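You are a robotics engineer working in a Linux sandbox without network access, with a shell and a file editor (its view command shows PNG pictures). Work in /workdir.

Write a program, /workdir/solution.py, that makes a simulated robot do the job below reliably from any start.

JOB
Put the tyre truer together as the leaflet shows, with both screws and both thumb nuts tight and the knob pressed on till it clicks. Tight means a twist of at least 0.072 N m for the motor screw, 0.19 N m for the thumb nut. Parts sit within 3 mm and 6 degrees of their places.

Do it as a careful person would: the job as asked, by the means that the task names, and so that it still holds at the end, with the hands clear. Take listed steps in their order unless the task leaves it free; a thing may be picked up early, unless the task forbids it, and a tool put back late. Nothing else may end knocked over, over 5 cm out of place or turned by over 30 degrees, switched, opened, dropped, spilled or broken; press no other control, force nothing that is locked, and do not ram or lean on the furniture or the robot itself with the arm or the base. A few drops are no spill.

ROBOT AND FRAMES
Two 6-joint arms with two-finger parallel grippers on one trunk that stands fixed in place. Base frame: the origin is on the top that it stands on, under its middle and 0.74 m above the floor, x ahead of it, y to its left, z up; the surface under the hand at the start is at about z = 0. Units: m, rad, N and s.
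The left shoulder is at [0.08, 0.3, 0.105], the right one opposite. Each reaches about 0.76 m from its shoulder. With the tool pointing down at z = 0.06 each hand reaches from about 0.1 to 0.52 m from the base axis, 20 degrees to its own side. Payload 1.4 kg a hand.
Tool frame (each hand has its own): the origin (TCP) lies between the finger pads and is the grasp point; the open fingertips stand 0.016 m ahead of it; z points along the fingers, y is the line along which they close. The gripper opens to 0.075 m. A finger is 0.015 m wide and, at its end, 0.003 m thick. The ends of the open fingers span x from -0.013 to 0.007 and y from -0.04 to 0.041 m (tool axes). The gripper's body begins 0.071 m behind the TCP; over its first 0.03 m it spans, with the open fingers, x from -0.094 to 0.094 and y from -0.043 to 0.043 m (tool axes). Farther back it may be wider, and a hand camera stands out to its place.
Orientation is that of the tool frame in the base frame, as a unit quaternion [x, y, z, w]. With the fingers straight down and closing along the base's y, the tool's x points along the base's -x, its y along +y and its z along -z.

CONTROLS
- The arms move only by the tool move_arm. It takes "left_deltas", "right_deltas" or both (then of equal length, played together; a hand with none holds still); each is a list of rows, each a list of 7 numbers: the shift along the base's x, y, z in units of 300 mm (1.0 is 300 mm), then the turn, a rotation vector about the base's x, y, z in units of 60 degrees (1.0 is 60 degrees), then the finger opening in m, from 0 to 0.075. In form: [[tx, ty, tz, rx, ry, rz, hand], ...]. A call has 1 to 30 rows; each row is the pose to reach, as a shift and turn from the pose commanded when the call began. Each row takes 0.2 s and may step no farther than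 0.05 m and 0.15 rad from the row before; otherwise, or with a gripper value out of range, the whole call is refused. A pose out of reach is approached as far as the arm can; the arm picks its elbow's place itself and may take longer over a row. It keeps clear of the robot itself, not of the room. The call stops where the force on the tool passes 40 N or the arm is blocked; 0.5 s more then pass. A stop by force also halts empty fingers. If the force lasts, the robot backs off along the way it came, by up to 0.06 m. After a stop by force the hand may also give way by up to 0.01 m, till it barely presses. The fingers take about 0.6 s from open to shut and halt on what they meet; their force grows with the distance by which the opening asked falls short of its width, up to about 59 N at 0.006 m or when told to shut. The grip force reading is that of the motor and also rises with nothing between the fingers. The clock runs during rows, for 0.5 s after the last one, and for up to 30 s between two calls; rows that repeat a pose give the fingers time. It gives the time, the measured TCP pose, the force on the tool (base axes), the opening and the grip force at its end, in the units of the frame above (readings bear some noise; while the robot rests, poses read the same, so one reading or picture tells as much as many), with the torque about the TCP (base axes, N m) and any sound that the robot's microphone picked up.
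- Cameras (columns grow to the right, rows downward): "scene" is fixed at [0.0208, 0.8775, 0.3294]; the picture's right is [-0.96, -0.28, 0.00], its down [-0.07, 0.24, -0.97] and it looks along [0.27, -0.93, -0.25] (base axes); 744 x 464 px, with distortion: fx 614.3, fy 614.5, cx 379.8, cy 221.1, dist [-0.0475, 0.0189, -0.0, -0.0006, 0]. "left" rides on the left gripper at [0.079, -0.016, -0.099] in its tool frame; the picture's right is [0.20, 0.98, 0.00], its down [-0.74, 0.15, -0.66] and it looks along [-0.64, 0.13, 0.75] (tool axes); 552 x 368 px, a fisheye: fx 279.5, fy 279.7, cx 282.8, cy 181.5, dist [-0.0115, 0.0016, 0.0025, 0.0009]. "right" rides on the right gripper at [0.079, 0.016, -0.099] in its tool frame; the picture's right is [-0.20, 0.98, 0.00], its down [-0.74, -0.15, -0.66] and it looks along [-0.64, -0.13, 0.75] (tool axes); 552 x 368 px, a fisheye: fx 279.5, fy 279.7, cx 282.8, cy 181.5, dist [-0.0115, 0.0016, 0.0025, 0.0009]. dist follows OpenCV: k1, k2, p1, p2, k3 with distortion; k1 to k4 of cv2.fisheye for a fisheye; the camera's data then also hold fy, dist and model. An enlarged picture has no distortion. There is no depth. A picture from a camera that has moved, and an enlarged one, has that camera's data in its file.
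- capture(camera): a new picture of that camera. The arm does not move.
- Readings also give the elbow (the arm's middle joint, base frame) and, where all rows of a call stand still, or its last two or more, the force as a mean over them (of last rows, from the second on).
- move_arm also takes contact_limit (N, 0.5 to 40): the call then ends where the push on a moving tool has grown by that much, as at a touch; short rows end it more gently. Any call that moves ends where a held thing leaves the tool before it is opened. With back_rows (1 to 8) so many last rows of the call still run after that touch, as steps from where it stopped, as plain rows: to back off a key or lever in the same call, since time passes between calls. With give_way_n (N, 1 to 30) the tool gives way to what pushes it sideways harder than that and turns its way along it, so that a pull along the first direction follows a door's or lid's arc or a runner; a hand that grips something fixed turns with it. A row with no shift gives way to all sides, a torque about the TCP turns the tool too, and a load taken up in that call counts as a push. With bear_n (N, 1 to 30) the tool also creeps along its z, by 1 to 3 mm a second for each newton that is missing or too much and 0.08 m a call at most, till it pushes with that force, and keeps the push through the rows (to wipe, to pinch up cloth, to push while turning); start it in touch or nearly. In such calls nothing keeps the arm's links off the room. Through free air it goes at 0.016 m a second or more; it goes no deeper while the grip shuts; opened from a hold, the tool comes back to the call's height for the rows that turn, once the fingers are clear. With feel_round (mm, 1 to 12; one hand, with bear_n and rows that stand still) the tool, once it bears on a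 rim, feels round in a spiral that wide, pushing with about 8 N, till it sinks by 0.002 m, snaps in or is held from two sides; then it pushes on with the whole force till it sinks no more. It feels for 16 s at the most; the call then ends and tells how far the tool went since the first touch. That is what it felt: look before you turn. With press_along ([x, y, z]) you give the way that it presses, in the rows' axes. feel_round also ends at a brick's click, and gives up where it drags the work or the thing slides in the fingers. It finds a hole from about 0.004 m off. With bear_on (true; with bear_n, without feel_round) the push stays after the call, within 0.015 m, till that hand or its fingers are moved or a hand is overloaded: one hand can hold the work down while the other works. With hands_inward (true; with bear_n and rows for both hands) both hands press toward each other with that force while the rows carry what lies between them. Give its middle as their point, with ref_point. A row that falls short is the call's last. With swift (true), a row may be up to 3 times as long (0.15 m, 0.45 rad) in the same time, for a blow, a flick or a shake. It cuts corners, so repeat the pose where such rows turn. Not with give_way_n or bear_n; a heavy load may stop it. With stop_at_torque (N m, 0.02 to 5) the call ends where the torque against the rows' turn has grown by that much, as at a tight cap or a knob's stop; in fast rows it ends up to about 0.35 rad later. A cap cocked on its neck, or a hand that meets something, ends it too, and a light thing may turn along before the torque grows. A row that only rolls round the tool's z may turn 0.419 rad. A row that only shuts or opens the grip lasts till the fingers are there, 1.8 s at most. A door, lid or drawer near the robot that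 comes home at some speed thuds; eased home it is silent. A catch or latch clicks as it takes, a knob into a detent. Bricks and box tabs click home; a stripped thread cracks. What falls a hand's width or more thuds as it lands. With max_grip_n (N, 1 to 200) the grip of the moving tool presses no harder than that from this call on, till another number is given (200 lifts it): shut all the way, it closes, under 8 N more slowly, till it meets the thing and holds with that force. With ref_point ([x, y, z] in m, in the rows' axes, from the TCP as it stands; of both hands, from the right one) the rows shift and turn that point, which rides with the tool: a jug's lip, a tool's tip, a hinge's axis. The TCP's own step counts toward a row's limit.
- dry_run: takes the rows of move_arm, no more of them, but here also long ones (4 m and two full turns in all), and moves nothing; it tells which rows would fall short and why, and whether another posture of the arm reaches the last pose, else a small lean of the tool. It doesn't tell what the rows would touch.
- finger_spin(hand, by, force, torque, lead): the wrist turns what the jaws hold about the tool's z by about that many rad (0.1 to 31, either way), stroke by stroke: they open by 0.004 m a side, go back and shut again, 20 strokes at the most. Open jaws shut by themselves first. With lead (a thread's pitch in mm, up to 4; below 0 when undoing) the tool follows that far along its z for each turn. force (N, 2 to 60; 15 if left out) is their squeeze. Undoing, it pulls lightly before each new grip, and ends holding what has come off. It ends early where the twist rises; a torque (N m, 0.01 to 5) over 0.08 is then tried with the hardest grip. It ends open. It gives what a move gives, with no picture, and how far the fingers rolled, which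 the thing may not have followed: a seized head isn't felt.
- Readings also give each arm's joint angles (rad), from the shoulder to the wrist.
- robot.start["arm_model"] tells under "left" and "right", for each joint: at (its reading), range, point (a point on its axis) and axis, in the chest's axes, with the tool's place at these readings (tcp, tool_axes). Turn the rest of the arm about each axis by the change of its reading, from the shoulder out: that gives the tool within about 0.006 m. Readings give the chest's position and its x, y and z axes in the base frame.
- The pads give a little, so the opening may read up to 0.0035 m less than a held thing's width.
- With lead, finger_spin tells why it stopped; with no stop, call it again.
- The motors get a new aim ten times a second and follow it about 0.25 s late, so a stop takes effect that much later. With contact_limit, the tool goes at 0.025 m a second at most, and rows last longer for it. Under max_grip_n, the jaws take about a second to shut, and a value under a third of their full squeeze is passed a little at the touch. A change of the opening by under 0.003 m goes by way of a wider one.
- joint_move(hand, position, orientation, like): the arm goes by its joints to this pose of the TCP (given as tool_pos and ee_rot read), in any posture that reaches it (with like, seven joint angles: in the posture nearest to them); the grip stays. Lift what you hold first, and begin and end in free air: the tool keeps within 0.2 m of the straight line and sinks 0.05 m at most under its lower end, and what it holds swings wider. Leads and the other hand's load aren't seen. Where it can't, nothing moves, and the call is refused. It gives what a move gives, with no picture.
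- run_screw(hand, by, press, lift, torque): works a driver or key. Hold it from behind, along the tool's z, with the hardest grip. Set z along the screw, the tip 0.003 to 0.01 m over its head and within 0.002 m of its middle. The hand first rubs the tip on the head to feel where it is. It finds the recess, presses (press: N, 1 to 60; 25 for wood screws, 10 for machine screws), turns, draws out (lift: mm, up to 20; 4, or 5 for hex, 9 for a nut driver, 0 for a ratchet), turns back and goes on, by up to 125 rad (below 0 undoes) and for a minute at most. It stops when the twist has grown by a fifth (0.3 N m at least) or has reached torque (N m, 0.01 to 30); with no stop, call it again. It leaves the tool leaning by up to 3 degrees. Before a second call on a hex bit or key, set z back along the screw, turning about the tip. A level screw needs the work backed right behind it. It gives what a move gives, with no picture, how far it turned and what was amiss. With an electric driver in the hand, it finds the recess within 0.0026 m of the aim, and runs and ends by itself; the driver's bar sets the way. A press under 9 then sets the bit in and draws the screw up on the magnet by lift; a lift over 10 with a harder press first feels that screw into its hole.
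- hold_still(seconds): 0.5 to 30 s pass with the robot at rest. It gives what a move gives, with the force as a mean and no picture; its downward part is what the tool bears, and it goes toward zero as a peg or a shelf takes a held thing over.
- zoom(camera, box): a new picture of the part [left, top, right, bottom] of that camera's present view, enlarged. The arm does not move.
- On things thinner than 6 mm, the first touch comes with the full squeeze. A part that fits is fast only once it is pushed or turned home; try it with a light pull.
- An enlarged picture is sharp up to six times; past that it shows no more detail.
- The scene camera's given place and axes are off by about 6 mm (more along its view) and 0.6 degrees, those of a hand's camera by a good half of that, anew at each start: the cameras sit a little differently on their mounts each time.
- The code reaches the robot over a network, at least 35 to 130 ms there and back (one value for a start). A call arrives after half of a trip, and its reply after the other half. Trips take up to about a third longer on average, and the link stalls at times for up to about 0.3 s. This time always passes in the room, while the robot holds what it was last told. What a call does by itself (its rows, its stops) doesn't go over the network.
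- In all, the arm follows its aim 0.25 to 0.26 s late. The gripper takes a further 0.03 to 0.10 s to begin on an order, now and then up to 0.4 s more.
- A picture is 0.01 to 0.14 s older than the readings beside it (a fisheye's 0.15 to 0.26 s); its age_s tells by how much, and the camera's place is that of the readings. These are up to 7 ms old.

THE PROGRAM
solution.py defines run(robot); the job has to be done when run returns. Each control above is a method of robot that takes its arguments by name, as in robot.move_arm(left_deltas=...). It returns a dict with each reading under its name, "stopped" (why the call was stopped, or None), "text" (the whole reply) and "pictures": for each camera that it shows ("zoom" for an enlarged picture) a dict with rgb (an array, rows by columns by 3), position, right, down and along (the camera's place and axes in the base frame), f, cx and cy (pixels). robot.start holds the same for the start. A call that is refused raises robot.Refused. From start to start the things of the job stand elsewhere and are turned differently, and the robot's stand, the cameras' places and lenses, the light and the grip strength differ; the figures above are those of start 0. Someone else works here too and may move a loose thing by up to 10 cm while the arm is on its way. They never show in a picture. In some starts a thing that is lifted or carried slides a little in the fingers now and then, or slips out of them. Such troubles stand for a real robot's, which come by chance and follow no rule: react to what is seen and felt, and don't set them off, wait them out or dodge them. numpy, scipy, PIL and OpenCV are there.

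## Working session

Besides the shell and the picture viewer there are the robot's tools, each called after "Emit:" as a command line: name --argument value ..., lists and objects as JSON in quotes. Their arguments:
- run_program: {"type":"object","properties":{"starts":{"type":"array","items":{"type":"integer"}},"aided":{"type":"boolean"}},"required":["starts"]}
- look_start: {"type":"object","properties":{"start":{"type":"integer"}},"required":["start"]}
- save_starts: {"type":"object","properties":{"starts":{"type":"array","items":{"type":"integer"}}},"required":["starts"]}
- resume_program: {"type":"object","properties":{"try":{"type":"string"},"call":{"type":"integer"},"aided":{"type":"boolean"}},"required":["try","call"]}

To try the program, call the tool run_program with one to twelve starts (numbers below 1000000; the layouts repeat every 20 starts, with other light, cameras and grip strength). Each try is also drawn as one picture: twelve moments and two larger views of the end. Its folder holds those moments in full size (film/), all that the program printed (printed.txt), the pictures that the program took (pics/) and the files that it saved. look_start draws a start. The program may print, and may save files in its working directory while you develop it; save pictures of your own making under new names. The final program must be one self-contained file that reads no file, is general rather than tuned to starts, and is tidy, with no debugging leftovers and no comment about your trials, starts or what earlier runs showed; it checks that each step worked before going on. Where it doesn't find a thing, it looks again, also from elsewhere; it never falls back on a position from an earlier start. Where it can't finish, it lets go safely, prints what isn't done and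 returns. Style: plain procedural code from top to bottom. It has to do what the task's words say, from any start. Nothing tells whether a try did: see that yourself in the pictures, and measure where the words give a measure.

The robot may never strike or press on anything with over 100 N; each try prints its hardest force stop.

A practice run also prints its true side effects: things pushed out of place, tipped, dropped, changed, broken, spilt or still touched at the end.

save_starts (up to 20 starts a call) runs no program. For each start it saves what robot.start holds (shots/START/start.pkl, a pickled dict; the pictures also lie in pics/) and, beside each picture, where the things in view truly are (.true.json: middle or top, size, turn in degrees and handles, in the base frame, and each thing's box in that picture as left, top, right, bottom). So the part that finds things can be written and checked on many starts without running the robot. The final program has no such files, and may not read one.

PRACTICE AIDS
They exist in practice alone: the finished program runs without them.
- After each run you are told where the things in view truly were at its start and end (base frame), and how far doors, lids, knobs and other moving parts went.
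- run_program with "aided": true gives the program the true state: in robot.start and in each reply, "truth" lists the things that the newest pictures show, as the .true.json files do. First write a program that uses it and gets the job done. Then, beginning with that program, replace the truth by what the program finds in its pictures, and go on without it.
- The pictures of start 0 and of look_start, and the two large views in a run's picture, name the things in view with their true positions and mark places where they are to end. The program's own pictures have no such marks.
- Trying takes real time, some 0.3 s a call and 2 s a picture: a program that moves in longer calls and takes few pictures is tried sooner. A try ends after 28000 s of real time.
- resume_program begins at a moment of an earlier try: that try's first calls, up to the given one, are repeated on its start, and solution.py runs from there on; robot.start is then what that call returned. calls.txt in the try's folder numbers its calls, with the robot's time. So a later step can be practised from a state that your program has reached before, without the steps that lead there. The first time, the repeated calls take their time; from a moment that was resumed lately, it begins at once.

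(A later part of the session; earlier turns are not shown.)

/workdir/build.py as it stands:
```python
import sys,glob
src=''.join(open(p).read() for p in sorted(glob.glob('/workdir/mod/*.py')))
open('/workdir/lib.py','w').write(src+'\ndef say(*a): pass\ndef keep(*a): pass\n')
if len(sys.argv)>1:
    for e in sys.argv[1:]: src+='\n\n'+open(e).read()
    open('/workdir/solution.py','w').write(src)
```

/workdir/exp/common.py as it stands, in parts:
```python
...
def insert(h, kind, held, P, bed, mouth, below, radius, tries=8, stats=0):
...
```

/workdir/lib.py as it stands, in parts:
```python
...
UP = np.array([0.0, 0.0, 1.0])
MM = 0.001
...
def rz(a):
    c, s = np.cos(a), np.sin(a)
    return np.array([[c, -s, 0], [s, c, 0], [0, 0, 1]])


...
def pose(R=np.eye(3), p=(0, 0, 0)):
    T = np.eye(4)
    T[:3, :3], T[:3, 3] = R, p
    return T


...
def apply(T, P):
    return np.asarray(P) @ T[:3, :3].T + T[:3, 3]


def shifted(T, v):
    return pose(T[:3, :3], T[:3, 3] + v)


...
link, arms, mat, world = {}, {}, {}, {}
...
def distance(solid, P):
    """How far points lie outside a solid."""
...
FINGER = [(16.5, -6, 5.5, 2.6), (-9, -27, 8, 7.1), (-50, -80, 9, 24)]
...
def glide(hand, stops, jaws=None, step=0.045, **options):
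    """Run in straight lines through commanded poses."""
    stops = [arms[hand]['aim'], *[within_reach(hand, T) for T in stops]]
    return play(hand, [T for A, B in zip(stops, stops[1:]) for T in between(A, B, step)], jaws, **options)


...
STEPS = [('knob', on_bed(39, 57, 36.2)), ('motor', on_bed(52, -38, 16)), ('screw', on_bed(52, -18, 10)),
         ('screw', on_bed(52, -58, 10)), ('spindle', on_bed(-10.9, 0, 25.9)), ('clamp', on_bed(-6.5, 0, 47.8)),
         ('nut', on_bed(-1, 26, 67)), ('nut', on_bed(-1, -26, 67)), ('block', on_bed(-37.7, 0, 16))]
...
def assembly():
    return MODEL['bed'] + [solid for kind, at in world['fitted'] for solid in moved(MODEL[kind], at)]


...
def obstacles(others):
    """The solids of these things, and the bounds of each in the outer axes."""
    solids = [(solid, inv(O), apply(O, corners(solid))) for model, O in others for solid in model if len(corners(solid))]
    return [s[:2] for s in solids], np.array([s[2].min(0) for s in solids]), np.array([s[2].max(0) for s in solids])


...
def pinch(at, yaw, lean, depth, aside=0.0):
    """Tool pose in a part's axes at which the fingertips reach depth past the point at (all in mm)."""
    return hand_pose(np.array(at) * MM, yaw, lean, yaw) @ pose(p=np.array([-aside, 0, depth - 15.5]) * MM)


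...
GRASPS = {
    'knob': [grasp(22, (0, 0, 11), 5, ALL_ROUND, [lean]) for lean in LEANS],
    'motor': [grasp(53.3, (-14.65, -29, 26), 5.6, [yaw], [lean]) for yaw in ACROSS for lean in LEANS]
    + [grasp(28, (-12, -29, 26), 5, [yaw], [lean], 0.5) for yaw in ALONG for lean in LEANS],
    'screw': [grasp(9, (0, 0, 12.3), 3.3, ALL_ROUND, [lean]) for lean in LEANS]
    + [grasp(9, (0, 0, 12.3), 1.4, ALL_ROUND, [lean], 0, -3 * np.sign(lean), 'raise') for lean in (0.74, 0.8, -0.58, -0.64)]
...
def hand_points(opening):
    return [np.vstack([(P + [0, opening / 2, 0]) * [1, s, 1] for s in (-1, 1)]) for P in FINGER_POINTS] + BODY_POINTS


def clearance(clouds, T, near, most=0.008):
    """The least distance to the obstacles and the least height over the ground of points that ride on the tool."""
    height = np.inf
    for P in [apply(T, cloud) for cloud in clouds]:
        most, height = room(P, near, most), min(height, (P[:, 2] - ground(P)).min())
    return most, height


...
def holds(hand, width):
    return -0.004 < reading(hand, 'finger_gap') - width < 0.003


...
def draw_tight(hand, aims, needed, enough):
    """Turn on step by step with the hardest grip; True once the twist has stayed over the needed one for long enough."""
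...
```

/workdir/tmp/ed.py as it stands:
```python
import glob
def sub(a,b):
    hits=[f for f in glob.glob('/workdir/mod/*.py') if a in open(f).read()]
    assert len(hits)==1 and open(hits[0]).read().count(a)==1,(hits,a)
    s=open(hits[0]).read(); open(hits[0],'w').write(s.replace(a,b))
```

```bash
cd /workdir; cat > tmp/fing2.py <<'E'
import sys;sys.path.insert(0,'/workdir')
import lib;from lib import *
world.update(fitted=[STEPS[0],STEPS[1]],board=None)
near=obstacles([(assembly(),np.eye(4))])
def pts(taper,extra):
    z,*sizes=np.array(FINGER[::-1]).T;P=[]
    for level in np.r_[np.linspace(16.5,-9,18),np.linspace(-11,-50,20)]:
        x0,x1,thick=[np.interp(level,z,s) for s in sizes]
        P+=[(x,y,level) for x in np.linspace(x0,x1,int((x1-x0)/1.)+2) for y in (0,extra+thick*np.interp(x,(x0,x0+0.5*(x1-x0)),(taper,1)))]
    return np.array(P)*MM
cases=[(2,90,.1,-.5),(2,90,.18,-.5),(3,97.5,.1,-1.0),(3,105,.18,-1.9),(3,105,.26,-1.5),(2,82.5,.1,-.1),(2,75,.1,9),(3,75,.1,9),(3,67.5,.1,9),(3,37.5,.26,9),(2,30,.18,9)]
for st,yaw,lean,obs in cases:
    seat=STEPS[st][1];G=pinch((0,0,0),0,lean,1,2);shut=hand_points(.009)
    G=shifted(G,UP*(11*MM-apply(G,shut[0])[:,2].min()))
    T=pose(rz(np.radians(yaw)),seat[:3,3])@G
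    row=[clearance(hand_points(.0135),shifted(T,UP*.002),near)[0]*1e3, clearance(hand_points(.0135),T,near)[0]*1e3]
    for taper,extra in ((.6,0),(.8,0),(1,0),(.6,1)):
        P=pts(taper,extra);P=np.vstack([(P+[0,.00675,0])*[1,s,1] for s in (-1,1)]);P=P[P[:,2]<.012]
        Q=apply(T,P);d=np.min([distance(s,Q) for s in assembly()],0);row.append(d.min()*1e3)
        if taper==.6 and extra==0: where=P[d.argmin()]*1e3
    print(st,yaw,lean,'obs',obs,np.round(row,2),where.round(1))
E
python tmp/fing2.py
```

```text
2 90 0.1 obs -0.5 [ 0.12 -0.4  -0.37 -0.85 -1.52 -1.17] [-15.7  12.1  -6. ]
2 90 0.18 obs -0.5 [ 0.59  0.44  0.19 -0.47 -1.21 -0.69] [-16.2  11.3  -3. ]
3 97.5 0.1 obs -1.0 [ 1.69  0.5   1.25  0.39 -0.68  0.34] [-15.7  12.1  -6. ]
3 105 0.18 obs -1.9 [ 0.37 -0.05 -0.09 -1.22 -2.35 -1.03] [-22.1  10.4  -3. ]
3 105 0.26 obs -1.5 [ 1.26  0.5   0.73 -0.36 -0.94 -0.21] [-20.8  10.2  -1.5]
2 82.5 0.1 obs -0.1 [ 0.93  0.5   0.47  0.47  0.29 -0.45] [  8.   14.7 -11. ]
2 75 0.1 obs 9 [ 0.29 -0.11 -0.19 -0.19 -0.19 -1.09] [  8.   14.7 -11. ]
3 75 0.1 obs 9 [2.5  0.5  3.97 3.97 3.97 2.99] [-4.  13.6 -7.5]
3 67.5 0.1 obs 9 [2.5  0.5  3.92 3.92 3.92 3.28] [-10.9   6.8  10.5]
3 37.5 0.26 obs 9 [2.5  0.5  1.75 1.75 1.75 0.84] [  4.2  15.5 -13.1]
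2 30 0.18 obs 9 [ 0.36 -0.29 -0.35 -0.35 -0.35 -0.81] [  8.   14.7 -11. ]
```

```bash
cd /workdir; cat tmp/strokes.py | head -40; cat tmp/pl.py
```

```text
import sys;sys.path.insert(0,'/workdir');
from lib import *
import lib,pickle
np.set_printoptions(precision=2, suppress=True, linewidth=200)
for n in eval(sys.argv[1]):
    s=pickle.load(open(f'/workdir/data/sv/state{n}.pkl','rb'));arms.update(s['arms']);mat.update(s['mat']);world.update(pickle.load(open(f'/workdir/data/sv/world{n}.pkl','rb')))
    world['loose']=[];out=[]
    for k,(kind,at) in enumerate(STEPS):
        if kind in STROKE:
            world['fitted']=STEPS[:k];r=plan_strokes(kind,world['bed']@at,obstacles(scene()))
            out.append('None' if r is None else f"{r[0][0]} sw {np.degrees(r[2]):3.0f} lean {np.arccos(-r[1][2,2]):.2f} yaw {np.degrees(heading(at@r[1]@pose(FLIP))):4.0f}")
    print(n,(world['bed'][:2,3]*1e3).round(),round(np.degrees(heading(world['bed']))),' | '.join(out))
from sv import *
def info(h,T): 
    return f'l{np.degrees(np.arccos(-T[2,2])):.0f}'
def setup(n):
    s=pickle.load(open(f'/workdir/data/sv/state{n}.pkl','rb'));arms.update(s['arms']);mat.update(s['mat'])
    if n in(4,8,13):mat['errors']*=0
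    world.update(pickle.load(open(f'/workdir/data/sv/world{n}.pkl','rb')),failed=[])
    if n in (4,8):
        s=pickle.load(open(f'/workdir/runs/033_start{n+20}/survey.pkl','rb'));arms.update(s['arms']);mat.update(s['mat']);world.update(s['world'])
    sc=[p for p in world['loose'] if p['kind']=='screw']
    if len(sc)>2:world['loose']=[p for p in world['loose'] if p is not sc[2]]
if __name__=='__main__':
  for n in eval(sys.argv[1]):
    setup(n)
    t0=time.time();line=f'{n:2d}'
    for kind,at in STEPS:
        part=[p for p in world['loose'] if p['kind']==kind][0];seat=world['bed']@at;line+=f' |{kind[:2]}'
        for k in range(3):
            try:h,i,take,put,S=plan(part,seat)
            except Trouble: line+=f' NONE at {part["pose"][:3,3]}';break
            line+=f' {h[0]}{i} {take[0]:.1f}>{put[0]:.1f}'+(' '+info(h,seat@put[1]) if S is None and kind=='screw' else '')
            if S is None:break
            part['pose']=S
        world['loose']=[p for p in world['loose'] if p is not part]
        if kind in STROKE:
            r=plan_strokes(kind,seat,obstacles(scene()));line+=f' S{r[0][0]}{np.degrees(r[2]):.0f}' if r else ' NO STROKE'
        world['fitted'].append((kind,at))
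    print(line,f'{time.time()-t0:.0f}s',flush=True)
```

```bash
cd /workdir; python build.py; cd tmp; python strokes.py 'range(20)' > p1.txt & 
cd /workdir/tmp; sleep 3; python - <<'E'
from ed import sub
sub("""        P += [(x, y, level) for x in np.linspace(x0, x1, int((x1 - x0) / gap) + 2)
              for y in (0, thick * np.interp(x, (x0, x0 + 0.5 * (x1 - x0)), (0.6, 1)))]
""","""        P += [(x, y, level) for x in np.linspace(x0, x1, int((x1 - x0) / gap) + 2) for y in (0, thick)]
""")
sub("""            ends = [ok and clearance(wide, T, near)[0] > 0 for ok, T in zip(passes, poses)] * 2
""","""            ends = [ok and clearance(wide, T, near, 0.0015)[0] for ok, T in zip(passes, poses)] * 2
""")
sub("""                worth = n * (1 - 0.6 * lean) * max(sees[first], 0.9 * sees[first + n])
                if worth > best[0] and ends[first] and ends[first + n] and all(passes[first:first + n]):
""","""                worth = n * (1 - 0.6 * lean) * max(sees[first], 0.9 * sees[first + n]) * (1 + 120 * ends[first])
                if worth > best[0] and min(ends[first], ends[first + n]) > 0 and all(passes[first:first + n]):
""")
sub('''def draw_tight(hand, aims, needed, enough):''','''def draw_tight(hand, aims, width, needed, enough):''')
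sub("""        if not glide(hand, [aim]):
            return False
""","""        if not glide(hand, [aim]) or not holds(hand, width):
            return False
""")
sub("""np.arange(0, sweep, step)[1:30])]
            tight, resisted = draw_tight(hand, aims, np.median(free) + needed, enough), False
""","""np.arange(step, min(sweep, 1.15), step))]
            tight, resisted = draw_tight(hand, aims, GRASPS[kind][0]['width'], np.median(free) + needed, enough), False
""")
E
cd ..; python build.py; cd tmp; python strokes.py 'range(20)' > p2.txt; wait; paste -d'\n' p1.txt p2.txt
```

```text
0 [385.  77.] 0 l sw 180 lean 0.10 yaw   83 | l sw 150 lean 0.26 yaw   45 | l sw 195 lean 0.10 yaw   83 | l sw 195 lean 0.10 yaw   75
0 [385.  77.] 0 l sw 172 lean 0.10 yaw   83 | l sw 150 lean 0.26 yaw   45 | l sw 195 lean 0.10 yaw   83 | l sw 195 lean 0.10 yaw   75
1 [331. -74.] 0 r sw 172 lean 0.10 yaw   90 | r sw 188 lean 0.10 yaw   98 | r sw 195 lean 0.00 yaw  158 | r sw 195 lean 0.00 yaw  150
1 [331. -74.] 0 r sw 165 lean 0.10 yaw   83 | r sw 180 lean 0.10 yaw   90 | r sw 195 lean 0.00 yaw  158 | r sw 195 lean 0.00 yaw  150
2 [373. -35.] 1 r sw 120 lean 0.18 yaw   90 | r sw 188 lean 0.10 yaw   98 | l sw 195 lean 0.10 yaw   45 | r sw 165 lean 0.10 yaw  120
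2 [373. -35.] 1 r sw 112 lean 0.18 yaw   83 | r sw 180 lean 0.10 yaw   90 | l sw 195 lean 0.10 yaw   45 | r sw 165 lean 0.10 yaw  120
3 [371. -25.] 0 r sw 172 lean 0.10 yaw   90 | r sw 180 lean 0.10 yaw   98 | l sw 180 lean 0.10 yaw   45 | r sw 195 lean 0.10 yaw  150
3 [371. -25.] 0 r sw 165 lean 0.10 yaw   83 | r sw 172 lean 0.10 yaw   90 | l sw 180 lean 0.10 yaw   45 | r sw 195 lean 0.10 yaw  150
4 [ 381. -127.] 0 r sw 188 lean 0.10 yaw   90 | r sw 195 lean 0.10 yaw   98 | r sw 195 lean 0.10 yaw  143 | r sw 195 lean 0.00 yaw  135
4 [ 381. -127.] 0 r sw 172 lean 0.10 yaw   83 | r sw 188 lean 0.10 yaw   90 | r sw 195 lean 0.10 yaw  143 | r sw 195 lean 0.00 yaw  135
5 [329.  73.] 0 l sw 172 lean 0.10 yaw   75 | l sw 195 lean 0.10 yaw   75 | l sw 195 lean 0.00 yaw   83 | l sw 195 lean 0.00 yaw   75
5 [329.  73.] 0 l sw 165 lean 0.10 yaw   75 | l sw 195 lean 0.10 yaw   75 | l sw 195 lean 0.00 yaw   83 | l sw 195 lean 0.00 yaw   75
6 [378. -27.] 0 r sw 172 lean 0.10 yaw   90 | r sw 180 lean 0.10 yaw   98 | l sw 195 lean 0.10 yaw   68 | r sw 195 lean 0.10 yaw  150
6 [378. -27.] 0 r sw 165 lean 0.10 yaw   83 | r sw 172 lean 0.10 yaw   90 | l sw 195 lean 0.10 yaw   68 | r sw 195 lean 0.10 yaw  150
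7 [366.   5.] 0 l sw 135 lean 0.18 yaw   30 | r sw 172 lean 0.10 yaw   98 | l sw 195 lean 0.10 yaw   68 | l sw 195 lean 0.10 yaw   60
7 [366.   5.] 0 l sw 120 lean 0.18 yaw   23 | r sw 165 lean 0.10 yaw   90 | l sw 195 lean 0.10 yaw   68 | l sw 195 lean 0.10 yaw   60
8 [375.  22.] 0 l sw 135 lean 0.18 yaw   30 | r sw 172 lean 0.10 yaw   98 | l sw 195 lean 0.00 yaw   75 | l sw 195 lean 0.10 yaw   45
8 [375.  22.] 0 l sw 120 lean 0.18 yaw   23 | r sw 165 lean 0.10 yaw   90 | l sw 195 lean 0.00 yaw   75 | l sw 195 lean 0.10 yaw   45
9 [339. -62.] -1 r sw 172 lean 0.10 yaw   90 | r sw 188 lean 0.10 yaw   98 | r sw 195 lean 0.00 yaw  158 | r sw 195 lean 0.00 yaw  158
9 [339. -62.] -1 r sw 165 lean 0.10 yaw   83 | r sw 180 lean 0.10 yaw   90 | r sw 195 lean 0.00 yaw  158 | r sw 195 lean 0.00 yaw  158
10 [319.  15.] 0 r sw 158 lean 0.10 yaw   90 | l sw 195 lean 0.10 yaw   68 | l sw 195 lean 0.00 yaw   68 | l sw 195 lean 0.10 yaw   60
10 [319.  15.] 0 r sw 150 lean 0.10 yaw   83 | l sw 195 lean 0.10 yaw   68 | l sw 195 lean 0.00 yaw   68 | l sw 195 lean 0.10 yaw   60
11 [376.  80.] 1 l sw 180 lean 0.10 yaw   83 | l sw 195 lean 0.10 yaw   75 | l sw 195 lean 0.00 yaw   83 | l sw 195 lean 0.10 yaw   75
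11 [376.  80.] 1 l sw 172 lean 0.10 yaw   83 | l sw 195 lean 0.10 yaw   75 | l sw 195 lean 0.00 yaw   83 | l sw 195 lean 0.10 yaw   75
12 [375. -20.] 0 r sw 165 lean 0.10 yaw   90 | r sw 180 lean 0.10 yaw   98 | l sw 188 lean 0.10 yaw   68 | r sw 195 lean 0.10 yaw  150
12 [375. -20.] 0 r sw 158 lean 0.10 yaw   83 | r sw 172 lean 0.10 yaw   90 | l sw 188 lean 0.10 yaw   68 | r sw 195 lean 0.10 yaw  150
13 [321. -74.] 0 r sw 172 lean 0.10 yaw   90 | r sw 180 lean 0.10 yaw   98 | r sw 195 lean 0.00 yaw  165 | r sw 195 lean 0.00 yaw  158
13 [321. -74.] 0 r sw 165 lean 0.10 yaw   83 | r sw 172 lean 0.10 yaw   90 | r sw 195 lean 0.00 yaw  165 | r sw 195 lean 0.00 yaw  158
14 [327.  26.] 0 r sw 165 lean 0.10 yaw   90 | l sw 195 lean 0.10 yaw   68 | l sw 195 lean 0.00 yaw   75 | l sw 195 lean 0.10 yaw   68
14 [327.  26.] 0 r sw 158 lean 0.10 yaw   83 | l sw 195 lean 0.10 yaw   68 | l sw 195 lean 0.00 yaw   75 | l sw 195 lean 0.10 yaw   68
15 [372. -26.] 0 r sw 172 lean 0.10 yaw   90 | r sw 180 lean 0.10 yaw   98 | l sw 195 lean 0.10 yaw   53 | r sw 195 lean 0.10 yaw  150
15 [372. -26.] 0 r sw 165 lean 0.10 yaw   83 | r sw 172 lean 0.10 yaw   90 | l sw 195 lean 0.10 yaw   53 | r sw 195 lean 0.10 yaw  150
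16 [381. -80.] 0 r sw 172 lean 0.10 yaw   90 | r sw 188 lean 0.10 yaw   98 | r sw 195 lean 0.10 yaw  150 | r sw 195 lean 0.00 yaw  150
16 [381. -80.] 0 r sw 165 lean 0.10 yaw   83 | r sw 180 lean 0.10 yaw   90 | r sw 195 lean 0.10 yaw  150 | r sw 195 lean 0.00 yaw  150
17 [379.  19.] 0 l sw 135 lean 0.18 yaw   30 | r sw 158 lean 0.18 yaw  105 | l sw 195 lean 0.10 yaw   75 | l sw 195 lean 0.10 yaw   53
17 [379.  19.] 0 l sw 120 lean 0.18 yaw   23 | r sw 142 lean 0.18 yaw   90 | l sw 195 lean 0.10 yaw   75 | l sw 195 lean 0.10 yaw   53
18 [377. -22.] 0 r sw 165 lean 0.10 yaw   90 | r sw 180 lean 0.10 yaw   98 | l sw 195 lean 0.10 yaw   68 | r sw 195 lean 0.10 yaw  150
18 [377. -22.] 0 r sw 158 lean 0.10 yaw   83 | r sw 172 lean 0.10 yaw   90 | l sw 195 lean 0.10 yaw   68 | r sw 195 lean 0.10 yaw  150
19 [321.  23.] 2 r sw 158 lean 0.10 yaw   90 | l sw 195 lean 0.10 yaw   68 | l sw 195 lean 0.00 yaw   68 | l sw 195 lean 0.10 yaw   60
19 [321.  23.] 2 r sw 150 lean 0.10 yaw   83 | l sw 195 lean 0.10 yaw   68 | l sw 195 lean 0.00 yaw   68 | l sw 195 lean 0.10 yaw   60
```

```bash
cd /workdir/tmp; (python pl.py 'range(10)' > p1.txt &  python pl.py 'range(10,20)' > p2.txt; wait); cat p1.txt p2.txt | cut -c1-260
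```

```text
 0 |kn l0 0.0>0.5 |mo l1 0.5>0.3 |sc l1 0.1>2.4 l9 Sl172 |sc l0 0.9>2.0 l0 Sl150 |sp r0 0.3>0.9 |cl l25 0.3>0.8 |nu r0 0.0>0.4 l1 0.2>0.2 Sl195 |nu r3 0.5>0.8 Sl195 |bl r0 0.0>0.3 l15 0.6>1.8 7s
 1 |kn r0 0.0>0.5 |mo l0 0.3>0.5 r0 0.0>0.1 |sc l4 0.2>2.9 l17 Sr165 |sc r0 0.0>1.2 l0 Sr180 |sp r0 0.2>0.1 |cl r7 0.2>0.2 |nu r0 0.1>0.1 Sr195 |nu r0 0.0>0.1 Sr195 |bl r0 0.0>0.3 r35 0.3>1.6 8s
 2 |kn l0 0.0>0.7 |mo l8 0.4>0.3 l3 0.2>1.7 |sc l4 1.0>3.3 l17 Sr112 |sc r0 0.0>1.4 l0 Sr180 |sp r0 0.5>0.3 |cl r7 0.0>0.3 r38 0.4>0.6 |nu l1 0.1>0.5 Sl195 |nu r2 0.2>0.3 Sr165 |bl r36 0.4>1.8 8s
 3 |kn l0 0.0>0.7 |mo l7 0.0>0.4 r1 0.1>0.3 |sc r4 1.6>2.5 l17 Sr165 |sc l4 0.8>3.7 l17 Sr172 |sp r0 0.3>0.3 |cl r0 0.0>0.3 r38 0.4>0.6 |nu r2 0.1>0.4 Sl180 |nu r2 1.6>0.2 Sr195 |bl r35 0.5>1.9 8s
 4 |kn r0 0.6>0.6 |mo l1 0.9>0.5 r0 0.0>0.1 |sc r2 0.3>1.9 l9 Sr172 |sc r0 0.4>1.3 l0 Sr188 |sp r0 0.2>0.1 |cl r7 0.0>0.3 |nu r0 0.4>0.1 Sr195 |nu r0 0.0>0.1 Sr195 |bl r35 0.7>1.6 7s
 5 |kn l0 0.1>0.3 |mo l0 0.0>0.2 |sc l2 0.1>1.8 l9 Sl165 |sc l0 0.5>1.4 l0 Sl195 |sp l0 0.0>0.1 |cl r38 0.4>0.8 |nu l2 0.9>0.1 Sl195 |nu l0 0.2>0.1 Sl195 |bl r36 0.6>2.0 8s
 6 |kn l0 0.3>0.7 |mo l7 0.1>1.0 r1 0.1>0.3 |sc l4 0.6>3.0 l17 Sr165 |sc r0 0.2>1.4 l0 Sr172 |sp r0 0.0>0.3 |cl r8 0.0>0.6 |nu r2 0.4>0.5 Sl195 |nu r0 0.1>0.2 Sr195 |bl r0 0.2>0.3 r35 0.3>1.7 8s
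 7 |kn l0 0.2>0.5 |mo r1 0.2>0.4 |sc l4 0.5>2.7 l17 Sl120 |sc l2 0.0>2.8 l9 Sr165 |sp r0 0.1>0.3 |cl r0 0.0>0.3 r38 0.4>0.6 |nu r3 0.5>0.6 Sl195 |nu r2 0.1>0.4 Sl195 |bl r36 0.3>1.9 8s
 8 |kn l0 0.0>0.5 |mo l1 0.0>0.5 |sc l1 0.1>2.5 l9 Sl120 |sc l0 0.0>2.3 l0 Sr127 |sp r0 0.8>0.6 |cl r0 0.1>0.3 l15 0.8>0.5 |nu l0 0.0>0.3 Sl195 |nu r3 0.2>0.5 Sl195 |bl r1 0.2>0.4 r38 0.4>2.2 7s
 9 |kn l0 0.0>0.6 |mo l7 0.2>0.4 r3 1.0>1.1 |sc r0 0.4>1.3 l0 Sr165 |sc r0 0.1>1.2 l0 Sr180 |sp r0 0.0>0.1 |cl r0 0.1>0.3 r7 0.0>0.3 |nu r0 0.0>0.2 Sr195 |nu r0 0.1>0.1 Sr195 |bl r35 0.3>1.6 9s
10 |kn l0 0.0>0.4 |mo l1 0.2>0.3 |sc l0 0.0>1.6 l0 Sr150 |sc r0 0.6>1.3 l0 Sl195 |sp r0 0.2>0.2 |cl r8 0.0>0.5 |nu r2 0.0>0.4 Sl195 |nu r0 0.0>0.2 Sl195 |bl r35 0.3>1.7 9s
11 |kn l0 0.0>0.4 |mo l1 0.1>0.3 |sc l2 0.1>2.1 l9 Sl172 |sc l0 0.1>1.6 l0 Sl195 |sp r0 0.1>0.9 |cl r0 0.0>0.3 l1 0.4>0.4 |nu r0 0.1>0.4 l0 0.3>0.1 Sl195 |nu l1 0.1>0.2 Sl195 |bl r9 0.6>0.4 l28 0.9>1.6 8s
12 |kn l0 0.0>0.6 |mo r1 0.7>0.3 |sc l4 0.2>3.0 l17 Sr158 |sc l4 0.5>3.6 l17 Sr172 |sp r0 0.3>0.3 |cl r8 0.1>0.6 |nu r2 0.0>0.4 Sl188 |nu r0 0.0>0.2 Sr195 |bl r35 0.3>1.7 8s
13 |kn r0 0.0>0.5 |mo l9 0.2>0.5 r0 0.0>0.1 |sc l4 0.5>2.9 l17 Sr165 |sc r0 0.2>1.2 l0 Sr180 |sp r0 0.0>0.1 |cl r7 0.0>0.2 |nu r0 0.0>0.1 Sr195 |nu l7 0.2>1.5 r0 0.1>0.1 Sr195 |bl r35 0.3>1.6 11s
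14 |kn l0 0.1>0.4 |mo l1 1.7>0.3 |sc l2 0.1>1.9 l9 Sr158 |sc r0 0.2>1.3 l0 Sl195 |sp r0 0.1>0.4 |cl r38 0.4>0.6 |nu l0 0.0>0.1 Sl195 |nu r1 0.1>0.4 Sl195 |bl r0 0.1>0.3 r36 0.3>1.9 9s
15 |kn l0 0.4>0.7 |mo l3 0.2>0.5 r1 0.2>0.3 |sc l2 0.0>3.3 l9 Sr165 |sc r0 0.0>1.4 l0 Sr172 |sp r0 0.1>0.3 |cl r8 0.1>0.6 |nu r2 0.2>0.5 Sl195 |nu r0 0.0>0.2 Sr195 |bl r35 0.3>1.7 7s
16 |kn l2 0.3>1.3 |mo r0 0.2>0.3 |sc l0 0.0>0.4 r0 0.1>1.5 l0 Sr165 |sc r2 1.0>1.8 l9 Sr180 |sp r0 0.3>0.2 |cl r8 0.1>0.4 |nu r1 0.0>0.3 Sr195 |nu r0 0.0>0.1 Sr195 |bl r21 1.0>1.6 9s
17 |kn l0 0.2>0.5 |mo l7 0.0>0.3 l1 0.0>0.5 |sc l1 0.0>2.6 l9 Sl120 |sc r0 0.0>1.6 l0 Sr142 |sp r0 0.1>0.5 |cl l29 1.4>0.8 |nu l0 0.0>0.3 Sl195 |nu r2 0.1>0.4 Sl195 |bl r36 0.3>2.0 7s
18 |kn l0 0.0>0.6 |mo r1 0.3>0.3 |sc r4 0.8>2.5 l17 Sr158 |sc r0 0.0>1.4 l0 Sr172 |sp r0 0.1>0.3 |cl r22 0.4>1.1 |nu r3 0.2>0.5 Sl195 |nu l3 0.3>0.7 Sr195 |bl r35 0.3>1.8 7s
19 |kn l0 0.5>0.4 |mo l1 0.2>0.3 |sc l0 0.3>1.4 l0 Sr150 |sc r0 0.0>1.3 l0 Sl195 |sp r0 0.1>0.3 |cl r0 0.0>0.3 r8 0.0>0.6 |nu r2 0.1>0.4 Sl195 |nu r0 0.0>0.2 Sl195 |bl l19 1.5>2.4 10s
```

```bash
cd /workdir; python build.py exp/dev.py; python -c "import ast;ast.parse(open('solution.py').read())"
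```

```text
(no output)
```

Emit:
run_program --starts '[117,137,88,107,82,100,103,75,78,92,86,76]'

```text
start 117: the program ran to its end; ended at 1909 s after 1053 calls; force stops 0; side effects: none; picture: runs/042_start117/film.png
truly, at the start (base frame, m): truer motor middle [0.192, 0.099, 0.026], turned -36.0 degrees; wheel spindle middle [0.409, -0.274, 0.021], turned 173.0 degrees; spindle clamp middle [0.51, 0.12, 0.016], turned -100.0 degrees; abrasive block middle [0.215, -0.227, 0.025], turned 127.0 degrees; motor screw middle [0.308, -0.135, 0.014], turned -49.0 degrees; motor screw middle [0.255, 0.259, 0.014], turned 0.0 degrees; thumb nut middle [0.226, 0.193, 0.013], turned -143.0 degrees; thumb nut middle [0.219, 0.009, 0.013], turned 88.0 degrees; speed knob middle [0.274, 0.199, 0.014], turned 90.0 degrees; stubby screwdriver middle [0.389, 0.321, 0.054], turned 76.0 degrees; truer bed middle [0.378, 0.025, 0.043], turned -90.0 degrees; truer work board middle [0.37, 0.025, 0.02], turned -90.0 degrees; truer leaflet middle [0.642, 0.025, 0.133], turned -90.0 degrees
truly, at the end (base frame, m): truer motor middle [0.41, -0.007, 0.043], turned -89.0 degrees; wheel spindle middle [0.367, 0.027, 0.048], turned -90.0 degrees; spindle clamp middle [0.37, 0.027, 0.063], turned -90.0 degrees; abrasive block middle [0.342, 0.027, 0.041], turned -90.0 degrees; motor screw middle [0.429, 0.009, 0.023], turned 130.0 degrees; thumb nut middle [0.376, 0.053, 0.08], turned 34.0 degrees; thumb nut middle [0.376, 0.001, 0.08], turned 73.0 degrees; speed knob middle [0.416, 0.084, 0.05], turned 150.0 degrees; stubby screwdriver middle [0.388, 0.321, 0.054], turned 22.0 degrees; red tape gun middle [0.199, 0.842, 0.029], turned 2.0 degrees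; truer work board middle [0.37, 0.025, 0.02], turned -90.0 degrees; truer bed middle [0.377, 0.027, 0.043], turned -90.0 degrees

start 137: the program ran to its end; ended at 1607 s after 877 calls; force stops 0; side effects: none; picture: runs/042_start137/film.png
truly, at the start (base frame, m): truer motor middle [0.192, 0.099, 0.026], turned -36.0 degrees; wheel spindle middle [0.409, -0.274, 0.021], turned 173.0 degrees; spindle clamp middle [0.51, 0.12, 0.016], turned -100.0 degrees; abrasive block middle [0.215, -0.227, 0.025], turned 127.0 degrees; motor screw middle [0.308, -0.135, 0.014], turned -49.0 degrees; motor screw middle [0.255, 0.259, 0.014], turned 0.0 degrees; thumb nut middle [0.226, 0.193, 0.013], turned -143.0 degrees; thumb nut middle [0.219, 0.009, 0.013], turned 88.0 degrees; speed knob middle [0.274, 0.199, 0.014], turned 90.0 degrees; stubby screwdriver middle [0.389, 0.321, 0.054], turned 76.0 degrees; truer bed middle [0.378, 0.025, 0.043], turned -90.0 degrees; truer work board middle [0.37, 0.025, 0.02], turned -90.0 degrees; truer leaflet middle [0.642, 0.025, 0.133], turned -90.0 degrees
truly, at the end (base frame, m): truer motor middle [0.41, -0.008, 0.043], turned -90.0 degrees; wheel spindle middle [0.367, 0.026, 0.048], turned 89.0 degrees; spindle clamp middle [0.372, 0.026, 0.063], turned -91.0 degrees; abrasive block middle [0.342, 0.027, 0.041], turned -91.0 degrees; motor screw middle [0.429, -0.033, 0.023], turned -160.0 degrees; motor screw middle [0.429, 0.007, 0.023], turned -109.0 degrees; thumb nut middle [0.377, 0.052, 0.08], turned -101.0 degrees; thumb nut middle [0.376, 0.0, 0.08], turned 88.0 degrees; speed knob middle [0.417, 0.082, 0.05], turned 150.0 degrees; stubby screwdriver middle [0.387, 0.322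, 0.054], turned 22.0 degrees; truer work board middle [0.37, 0.025, 0.02], turned -90.0 degrees; truer bed middle [0.378, 0.026, 0.043], turned -91.0 degrees

start 88: the program ran to its end; ended at 1645 s after 960 calls; force stops 0; side effects: none; picture: runs/042_start88/film.png
truly, at the start (base frame, m): truer motor middle [0.223, 0.22, 0.027], turned 156.0 degrees; wheel spindle middle [0.477, -0.19, 0.021], turned -152.0 degrees; spindle clamp middle [0.37, -0.215, 0.016], turned 60.0 degrees; abrasive block middle [0.463, -0.326, 0.025], turned 2.0 degrees; motor screw middle [0.319, 0.348, 0.014], turned 174.0 degrees; motor screw middle [0.255, 0.137, 0.014], turned -104.0 degrees; thumb nut middle [0.197, -0.175, 0.009], turned 122.0 degrees; thumb nut middle [0.219, 0.048, 0.013], turned -61.0 degrees; speed knob middle [0.255, 0.34, 0.014], turned -112.0 degrees; stubby screwdriver middle [0.389, 0.321, 0.054], turned 76.0 degrees; truer bed middle [0.378, 0.025, 0.043], turned -90.0 degrees; truer work board middle [0.37, 0.025, 0.02], turned -90.0 degrees; truer leaflet middle [0.642, 0.025, 0.133], turned -90.0 degrees
truly, at the end (base frame, m): truer motor middle [0.412, -0.008, 0.043], turned -89.0 degrees; wheel spindle middle [0.369, 0.025, 0.048], turned -90.0 degrees; spindle clamp middle [0.373, 0.025, 0.063], turned -90.0 degrees; abrasive block middle [0.344, 0.025, 0.041], turned -90.0 degrees; motor screw middle [0.432, -0.032, 0.023], turned -35.0 degrees; motor screw middle [0.432, 0.008, 0.023], turned 180.0 degrees; thumb nut middle [0.379, -0.001, 0.08], turned 20.0 degrees; thumb nut middle [0.378, 0.051, 0.08], turned -77.0 degrees; speed knob middle [0.418, 0.083, 0.05], turned -37.0 degrees; stubby screwdriver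 middle [0.388, 0.322, 0.054], turned 23.0 degrees; truer work board middle [0.37, 0.025, 0.02], turned -90.0 degrees; truer bed middle [0.379, 0.025, 0.043], turned -90.0 degrees; red tape gun middle [0.199, 0.842, 0.029], turned 2.0 degrees

start 107: the program ran to its end; ended at 1720 s after 944 calls; force stops 0; side effects: none; picture: runs/042_start107/film.png
truly, at the start (base frame, m): truer motor middle [0.203, 0.075, 0.027], turned 62.0 degrees; wheel spindle middle [0.39, -0.124, 0.021], turned 2.0 degrees; spindle clamp middle [0.36, -0.2, 0.016], turned 14.0 degrees; abrasive block middle [0.277, -0.273, 0.025], turned -76.0 degrees; motor screw middle [0.344, 0.305, 0.014], turned -151.0 degrees; thumb nut middle [0.495, -0.176, 0.013], turned 21.0 degrees; thumb nut middle [0.087, -0.083, 0.007], turned 23.0 degrees; speed knob middle [0.441, 0.171, 0.014], turned 5.0 degrees; stubby screwdriver middle [0.388, 0.321, 0.054], turned 65.0 degrees; truer bed middle [0.378, 0.025, 0.043], turned -90.0 degrees; truer work board middle [0.37, 0.025, 0.02], turned -90.0 degrees; truer leaflet middle [0.642, 0.025, 0.133], turned -90.0 degrees
truly, at the end (base frame, m): truer motor middle [0.41, -0.009, 0.043], turned -90.0 degrees; wheel spindle middle [0.366, 0.024, 0.048], turned -90.0 degrees; spindle clamp middle [0.371, 0.024, 0.063], turned -90.0 degrees; abrasive block middle [0.341, 0.025, 0.041], turned -90.0 degrees; motor screw middle [0.429, 0.006, 0.023], turned -173.0 degrees; thumb nut middle [0.376, 0.051, 0.08], turned 26.0 degrees; thumb nut middle [0.376, -0.001, 0.08], turned -69.0 degrees; speed knob middle [0.416, 0.081, 0.05], turned 65.0 degrees; stubby screwdriver middle [0.387, 0.322, 0.054], turned 25.0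 degrees; red tape gun middle [0.199, 0.842, 0.029], turned 2.0 degrees; truer work board middle [0.37, 0.025, 0.02], turned -90.0 degrees; truer bed middle [0.377, 0.025, 0.043], turned -90.0 degrees

start 82: the program ran to its end; ended at 1636 s after 888 calls; force stops 0; side effects: none; picture: runs/042_start82/film.png
truly, at the start (base frame, m): truer motor middle [0.459, 0.155, 0.027], turned 45.0 degrees; wheel spindle middle [0.488, -0.146, 0.021], turned -88.0 degrees; spindle clamp middle [0.229, -0.284, 0.016], turned 153.0 degrees; abrasive block middle [0.188, -0.138, 0.024], turned -152.0 degrees; motor screw middle [0.511, 0.081, 0.014], turned 45.0 degrees; motor screw middle [0.273, -0.063, 0.014], turned 131.0 degrees; thumb nut middle [0.256, 0.077, 0.013], turned -94.0 degrees; thumb nut middle [0.425, -0.424, 0.013], turned 68.0 degrees; speed knob middle [0.283, 0.258, 0.014], turned -144.0 degrees; stubby screwdriver middle [0.389, 0.271, 0.054], turned 76.0 degrees; truer bed middle [0.378, -0.025, 0.043], turned -90.0 degrees; truer work board middle [0.37, -0.025, 0.02], turned -90.0 degrees; truer leaflet middle [0.645, 0.002, 0.133], turned -90.0 degrees
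truly, at the end (base frame, m): truer motor middle [0.408, -0.057, 0.043], turned -90.0 degrees; wheel spindle middle [0.365, -0.023, 0.048], turned -91.0 degrees; spindle clamp middle [0.369, -0.024, 0.063], turned -90.0 degrees; abrasive block middle [0.34, -0.024, 0.041], turned -91.0 degrees; motor screw middle [0.428, -0.042, 0.023], turned -16.0 degrees; motor screw middle [0.427, -0.082, 0.023], turned 13.0 degrees; thumb nut middle [0.375, 0.002, 0.08], turned -123.0 degrees; thumb nut middle [0.375, -0.05, 0.08], turned -42.0 degrees; speed knob middle [0.416, 0.033, 0.05], turned 5.0 degrees; stubby screwdriver middle [0.387, 0.272, 0.054], turned 23.0 degrees; red tape gun middle [0.199, 0.792, 0.029], turned 2.0 degrees; truer bed middle [0.376, -0.024, 0.043], turned -91.0 degrees; truer work board middle [0.37, -0.024, 0.02], turned -90.0 degrees

start 100: the program ran to its end; ended at 1499 s after 852 calls; force stops 0; side effects: none; picture: runs/042_start100/film.png
truly, at the start (base frame, m): truer motor middle [0.389, 0.254, 0.027], turned 161.0 degrees; wheel spindle middle [0.475, -0.292, 0.021], turned -177.0 degrees; spindle clamp middle [0.195, 0.158, 0.013], turned 172.0 degrees; abrasive block middle [0.274, -0.212, 0.025], turned -9.0 degrees; motor screw middle [0.464, 0.151, 0.014], turned 57.0 degrees; motor screw middle [0.291, 0.353, 0.014], turned 135.0 degrees; thumb nut middle [0.357, -0.308, 0.013], turned -19.0 degrees; thumb nut middle [0.458, -0.184, 0.013], turned -9.0 degrees; speed knob middle [0.255, 0.203, 0.014], turned -146.0 degrees; stubby screwdriver middle [0.389, 0.371, 0.054], turned 76.0 degrees; truer bed middle [0.378, 0.075, 0.043], turned -90.0 degrees; truer work board middle [0.37,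 0.075, 0.02], turned -90.0 degrees; truer leaflet middle [0.645, 0.058, 0.133], turned -91.0 degrees
truly, at the end (base frame, m): truer motor middle [0.409, 0.042, 0.043], turned -89.0 degrees; wheel spindle middle [0.366, 0.075, 0.048], turned 89.0 degrees; spindle clamp middle [0.37, 0.076, 0.063], turned -90.0 degrees; abrasive block middle [0.341, 0.076, 0.041], turned -90.0 degrees; motor screw middle [0.428, 0.057, 0.023], turned -54.0 degrees; motor screw middle [0.428, 0.017, 0.023], turned 117.0 degrees; thumb nut middle [0.376, 0.101, 0.08], turned -19.0 degrees; thumb nut middle [0.375, 0.049, 0.08], turned -11.0 degrees; speed knob middle [0.416, 0.132, 0.05], turned 78.0 degrees; stubby screwdriver middle [0.387, 0.371, 0.054], turned 23.0 degrees; truer work board middle [0.37, 0.075, 0.02], turned -90.0 degrees; truer bed middle [0.376, 0.075, 0.043], turned -91.0 degrees

start 103: the program ran to its end; ended at 1519 s after 839 calls; force stops 0; side effects: none; picture: runs/042_start103/film.png
truly, at the start (base frame, m): truer motor middle [0.284, 0.218, 0.027], turned -28.0 degrees; wheel spindle middle [0.483, -0.254, 0.021], turned 49.0 degrees; spindle clamp middle [0.27, -0.246, 0.016], turned -33.0 degrees; abrasive block middle [0.459, -0.383, 0.025], turned 68.0 degrees; motor screw middle [0.375, 0.114, 0.014], turned 92.0 degrees; motor screw middle [0.52, 0.145, 0.014], turned 63.0 degrees; thumb nut middle [0.234, -0.137, 0.013], turned 95.0 degrees; thumb nut middle [0.504, -0.014, 0.013], turned 73.0 degrees; speed knob middle [0.221, 0.142, 0.014], turned 84.0 degrees; stubby screwdriver middle [0.388, 0.271, 0.054], turned 64.0 degrees; truer bed middle [0.378, -0.025, 0.043], turned -90.0 degrees; truer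 work board middle [0.37, -0.025, 0.02], turned -90.0 degrees; truer leaflet middle [0.642, -0.025, 0.133], turned -90.0 degrees
truly, at the end (base frame, m): truer motor middle [0.409, -0.058, 0.043], turned -91.0 degrees; wheel spindle middle [0.367, -0.022, 0.048], turned 88.0 degrees; spindle clamp middle [0.371, -0.023, 0.063], turned -92.0 degrees; abrasive block middle [0.342, -0.022, 0.041], turned -92.0 degrees; motor screw middle [0.428, -0.043, 0.023], turned 171.0 degrees; motor screw middle [0.427, -0.083, 0.023], turned -169.0 degrees; thumb nut middle [0.375, -0.049, 0.08], turned 60.0 degrees; thumb nut middle [0.377, 0.003, 0.08], turned 54.0 degrees; speed knob middle [0.418, 0.033, 0.05], turned -69.0 degrees; stubby screwdriver middle [0.387, 0.272, 0.054], turned 24.0 degrees; red tape gun middle [0.199, 0.792, 0.029], turned 2.0 degrees; truer bed middle [0.377, -0.023, 0.043], turned -92.0 degrees

start 75: the program ran to its end; ended at 1488 s after 814 calls; force stops 0; side effects: none; picture: runs/042_start75/film.png
truly, at the start (base frame, m): truer motor middle [0.291, 0.284, 0.027], turned -133.0 degrees; wheel spindle middle [0.383, -0.402, 0.021], turned 74.0 degrees; spindle clamp middle [0.261, -0.036, 0.016], turned -119.0 degrees; abrasive block middle [0.353, -0.306, 0.025], turned 159.0 degrees; motor screw middle [0.241, -0.197, 0.014], turned 30.0 degrees; motor screw middle [0.225, 0.244, 0.014], turned -161.0 degrees; thumb nut middle [0.465, -0.281, 0.013], turned -169.0 degrees; thumb nut middle [0.342, -0.159, 0.013], turned 92.0 degrees; speed knob middle [0.496, 0.221, 0.014], turned 13.0 degrees; stubby screwdriver middle [0.389, 0.271, 0.054], turned 76.0 degrees; truer bed middle [0.378, -0.025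, 0.043], turned -90.0 degrees; truer work board middle [0.37, -0.025, 0.02], turned -90.0 degrees; truer leaflet middle [0.642, -0.025, 0.133], turned -90.0 degrees
truly, at the end (base frame, m): truer motor middle [0.408, -0.057, 0.043], turned -88.0 degrees; wheel spindle middle [0.364, -0.024, 0.048], turned 91.0 degrees; spindle clamp middle [0.369, -0.024, 0.063], turned -89.0 degrees; abrasive block middle [0.339, -0.025, 0.041], turned -89.0 degrees; motor screw middle [0.427, -0.042, 0.023], turned 164.0 degrees; motor screw middle [0.428, -0.082, 0.023], turned -63.0 degrees; thumb nut middle [0.374, 0.002, 0.08], turned -167.0 degrees; thumb nut middle [0.375, -0.05, 0.08], turned -13.0 degrees; speed knob middle [0.413, 0.033, 0.05], turned 15.0 degrees; stubby screwdriver middle [0.387, 0.271, 0.054], turned 23.0 degrees; red tape gun middle [0.199, 0.792, 0.029], turned 2.0 degrees; truer work board middle [0.37, -0.025, 0.02], turned -90.0 degrees; truer bed middle [0.375, -0.024, 0.043], turned -89.0 degrees

start 78: the program ran to its end; ended at 1489 s after 814 calls; force stops 0; side effects: none; picture: runs/042_start78/film.png
truly, at the start (base frame, m): truer motor middle [0.222, 0.086, 0.027], turned -5.0 degrees; wheel spindle middle [0.367, -0.393, 0.021], turned 22.0 degrees; spindle clamp middle [0.218, -0.176, 0.013], turned -160.0 degrees; abrasive block middle [0.275, -0.327, 0.025], turned 96.0 degrees; motor screw middle [0.352, 0.086, 0.014], turned -12.0 degrees; motor screw middle [0.198, -0.053, 0.008], turned -1.0 degrees; thumb nut middle [0.365, 0.13, 0.013], turned -162.0 degrees; thumb nut middle [0.242, -0.245, 0.013], turned 178.0 degrees; speed knob middle [0.267, 0.157, 0.014], turned 57.0 degrees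; stubby screwdriver middle [0.388, 0.271, 0.054], turned 64.0 degrees; truer bed middle [0.378, -0.025, 0.043], turned -90.0 degrees; truer work board middle [0.37, -0.025, 0.02], turned -90.0 degrees; truer leaflet middle [0.642, -0.025, 0.133], turned -90.0 degrees
truly, at the end (base frame, m): truer motor middle [0.411, -0.058, 0.043], turned -88.0 degrees; wheel spindle middle [0.367, -0.026, 0.048], turned 91.0 degrees; spindle clamp middle [0.371, -0.026, 0.063], turned -89.0 degrees; abrasive block middle [0.342, -0.026, 0.041], turned -90.0 degrees; motor screw middle [0.43, -0.042, 0.023], turned 76.0 degrees; motor screw middle [0.43, -0.082, 0.023], turned -118.0 degrees; thumb nut middle [0.377, -0.051, 0.08], turned 152.0 degrees; thumb nut middle [0.376, 0.001, 0.08], turned -60.0 degrees; speed knob middle [0.416, 0.032, 0.05], turned 133.0 degrees; stubby screwdriver middle [0.387, 0.272, 0.054], turned 24.0 degrees; red tape gun middle [0.199, 0.792, 0.029], turned 2.0 degrees

start 92: the program ran to its end; ended at 1443 s after 755 calls; force stops 0; side effects: none; picture: runs/042_start92/film.png
truly, at the start (base frame, m): truer motor middle [0.222, 0.071, 0.027], turned -136.0 degrees; wheel spindle middle [0.485, -0.228, 0.021], turned 104.0 degrees; spindle clamp middle [0.211, -0.165, 0.013], turned -170.0 degrees; abrasive block middle [0.396, -0.403, 0.025], turned -173.0 degrees; motor screw middle [0.318, 0.256, 0.014], turned -86.0 degrees; motor screw middle [0.474, 0.174, 0.014], turned 98.0 degrees; thumb nut middle [0.228, -0.263, 0.013], turned 111.0 degrees; thumb nut middle [0.26, -0.065, 0.013], turned -118.0 degrees; speed knob middle [0.322, 0.185, 0.014], turned 127.0 degrees; stubby screwdriver middle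 [0.389, 0.271, 0.054], turned 76.0 degrees; truer bed middle [0.378, -0.025, 0.043], turned -90.0 degrees; truer work board middle [0.37, -0.025, 0.02], turned -90.0 degrees; truer leaflet middle [0.642, -0.025, 0.133], turned -90.0 degrees
truly, at the end (base frame, m): truer motor middle [0.407, -0.057, 0.043], turned -91.0 degrees; wheel spindle middle [0.365, -0.022, 0.048], turned 88.0 degrees; spindle clamp middle [0.369, -0.022, 0.063], turned -92.0 degrees; abrasive block middle [0.339, -0.022, 0.041], turned -92.0 degrees; motor screw middle [0.425, -0.082, 0.023], turned 76.0 degrees; motor screw middle [0.427, -0.042, 0.023], turned -118.0 degrees; thumb nut middle [0.373, -0.049, 0.08], turned 168.0 degrees; thumb nut middle [0.375, 0.003, 0.08], turned -166.0 degrees; speed knob middle [0.416, 0.033, 0.05], turned 64.0 degrees; stubby screwdriver middle [0.387, 0.272, 0.054], turned 23.0 degrees; red tape gun middle [0.199, 0.792, 0.029], turned 2.0 degrees; truer work board middle [0.37, -0.025, 0.02], turned -90.0 degrees; truer bed middle [0.375, -0.023, 0.043], turned -92.0 degrees

start 86: the program ran to its end; ended at 1569 s after 882 calls; force stops 0; side effects: none; picture: runs/042_start86/film.png
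truly, at the start (base frame, m): truer motor middle [0.382, 0.135, 0.027], turned 170.0 degrees; wheel spindle middle [0.351, -0.231, 0.021], turned -71.0 degrees; spindle clamp middle [0.238, -0.261, 0.016], turned -119.0 degrees; abrasive block middle [0.453, -0.337, 0.025], turned 27.0 degrees; motor screw middle [0.482, 0.163, 0.014], turned -66.0 degrees; motor screw middle [0.262, 0.047, 0.014], turned -97.0 degrees; thumb nut middle [0.493, -0.211, 0.013], turned -19.0 degrees; thumb nut middle [0.399, -0.436, 0.013], turned -116.0 degrees; speed knob middle [0.197, 0.135, 0.011], turned -101.0 degrees; stubby screwdriver middle [0.389, 0.271, 0.054], turned 76.0 degrees; truer bed middle [0.378, -0.025, 0.043], turned -90.0 degrees; truer work board middle [0.37, -0.025, 0.02], turned -90.0 degrees; truer leaflet middle [0.648, -0.012, 0.133], turned -91.0 degrees
truly, at the end (base frame, m): truer motor middle [0.41, -0.059, 0.043], turned -88.0 degrees; wheel spindle middle [0.366, -0.026, 0.048], turned -89.0 degrees; spindle clamp middle [0.37, -0.026, 0.063], turned -89.0 degrees; abrasive block middle [0.341, -0.026, 0.041], turned -89.0 degrees; motor screw middle [0.429, -0.043, 0.023], turned -133.0 degrees; motor screw middle [0.429, -0.083, 0.023], turned 151.0 degrees; thumb nut middle [0.376, -0.051, 0.08], turned 144.0 degrees; thumb nut middle [0.375, 0.001, 0.08], turned 58.0 degrees; speed knob middle [0.415, 0.032, 0.05], turned -69.0 degrees; stubby screwdriver middle [0.387, 0.271, 0.054], turned 23.0 degrees; red tape gun middle [0.199, 0.792, 0.029], turned 2.0 degrees; truer bed middle [0.376, -0.025, 0.043], turned -89.0 degrees; truer work board middle [0.37, -0.025, 0.02], turned -90.0 degrees

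start 76: the program ran to its end; ended at 1414 s after 768 calls; force stops 0; side effects: none; picture: runs/042_start76/film.png
truly, at the start (base frame, m): truer motor middle [0.2, 0.018, 0.027], turned -78.0 degrees; wheel spindle middle [0.47, -0.225, 0.021], turned 143.0 degrees; spindle clamp middle [0.19, -0.109, 0.01], turned -87.0 degrees; abrasive block middle [0.455, -0.333, 0.025], turned 53.0 degrees; motor screw middle [0.307, 0.241, 0.014], turned -106.0 degrees; motor screw middle [0.515, -0.077, 0.014], turned -119.0 degrees; thumb nut middle [0.249, -0.319, 0.013], turned 46.0 degrees; thumb nut middle [0.28, -0.246, 0.013], turned -170.0 degrees; speed knob middle [0.45, 0.208, 0.014], turned 12.0 degrees; stubby screwdriver middle [0.389, 0.221, 0.054], turned 76.0 degrees; truer bed middle [0.378, -0.075, 0.043], turned -90.0 degrees; truer work board middle [0.37, -0.075, 0.02], turned -90.0 degrees; truer leaflet middle [0.642, -0.075, 0.133], turned -90.0 degrees
truly, at the end (base frame, m): truer motor middle [0.41, -0.109, 0.043], turned -89.0 degrees; wheel spindle middle [0.366, -0.076, 0.048], turned 90.0 degrees; spindle clamp middle [0.371, -0.076, 0.063], turned -90.0 degrees; abrasive block middle [0.341, -0.076, 0.041], turned -90.0 degrees; motor screw middle [0.429, -0.093, 0.023], turned 163.0 degrees; motor screw middle [0.429, -0.133, 0.023], turned -163.0 degrees; thumb nut middle [0.376, -0.049, 0.08], turned 107.0 degrees; thumb nut middle [0.376, -0.101, 0.08], turned 86.0 degrees; speed knob middle [0.416, -0.018, 0.05], turned 161.0 degrees; stubby screwdriver middle [0.387, 0.221, 0.054], turned 23.0 degrees; truer bed middle [0.377, -0.075, 0.043], turned -90.0 degrees; truer work board middle [0.37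, -0.075, 0.02], turned -90.0 degrees; red tape gun middle [0.199, 0.742, 0.029], turned 2.0 degrees
```

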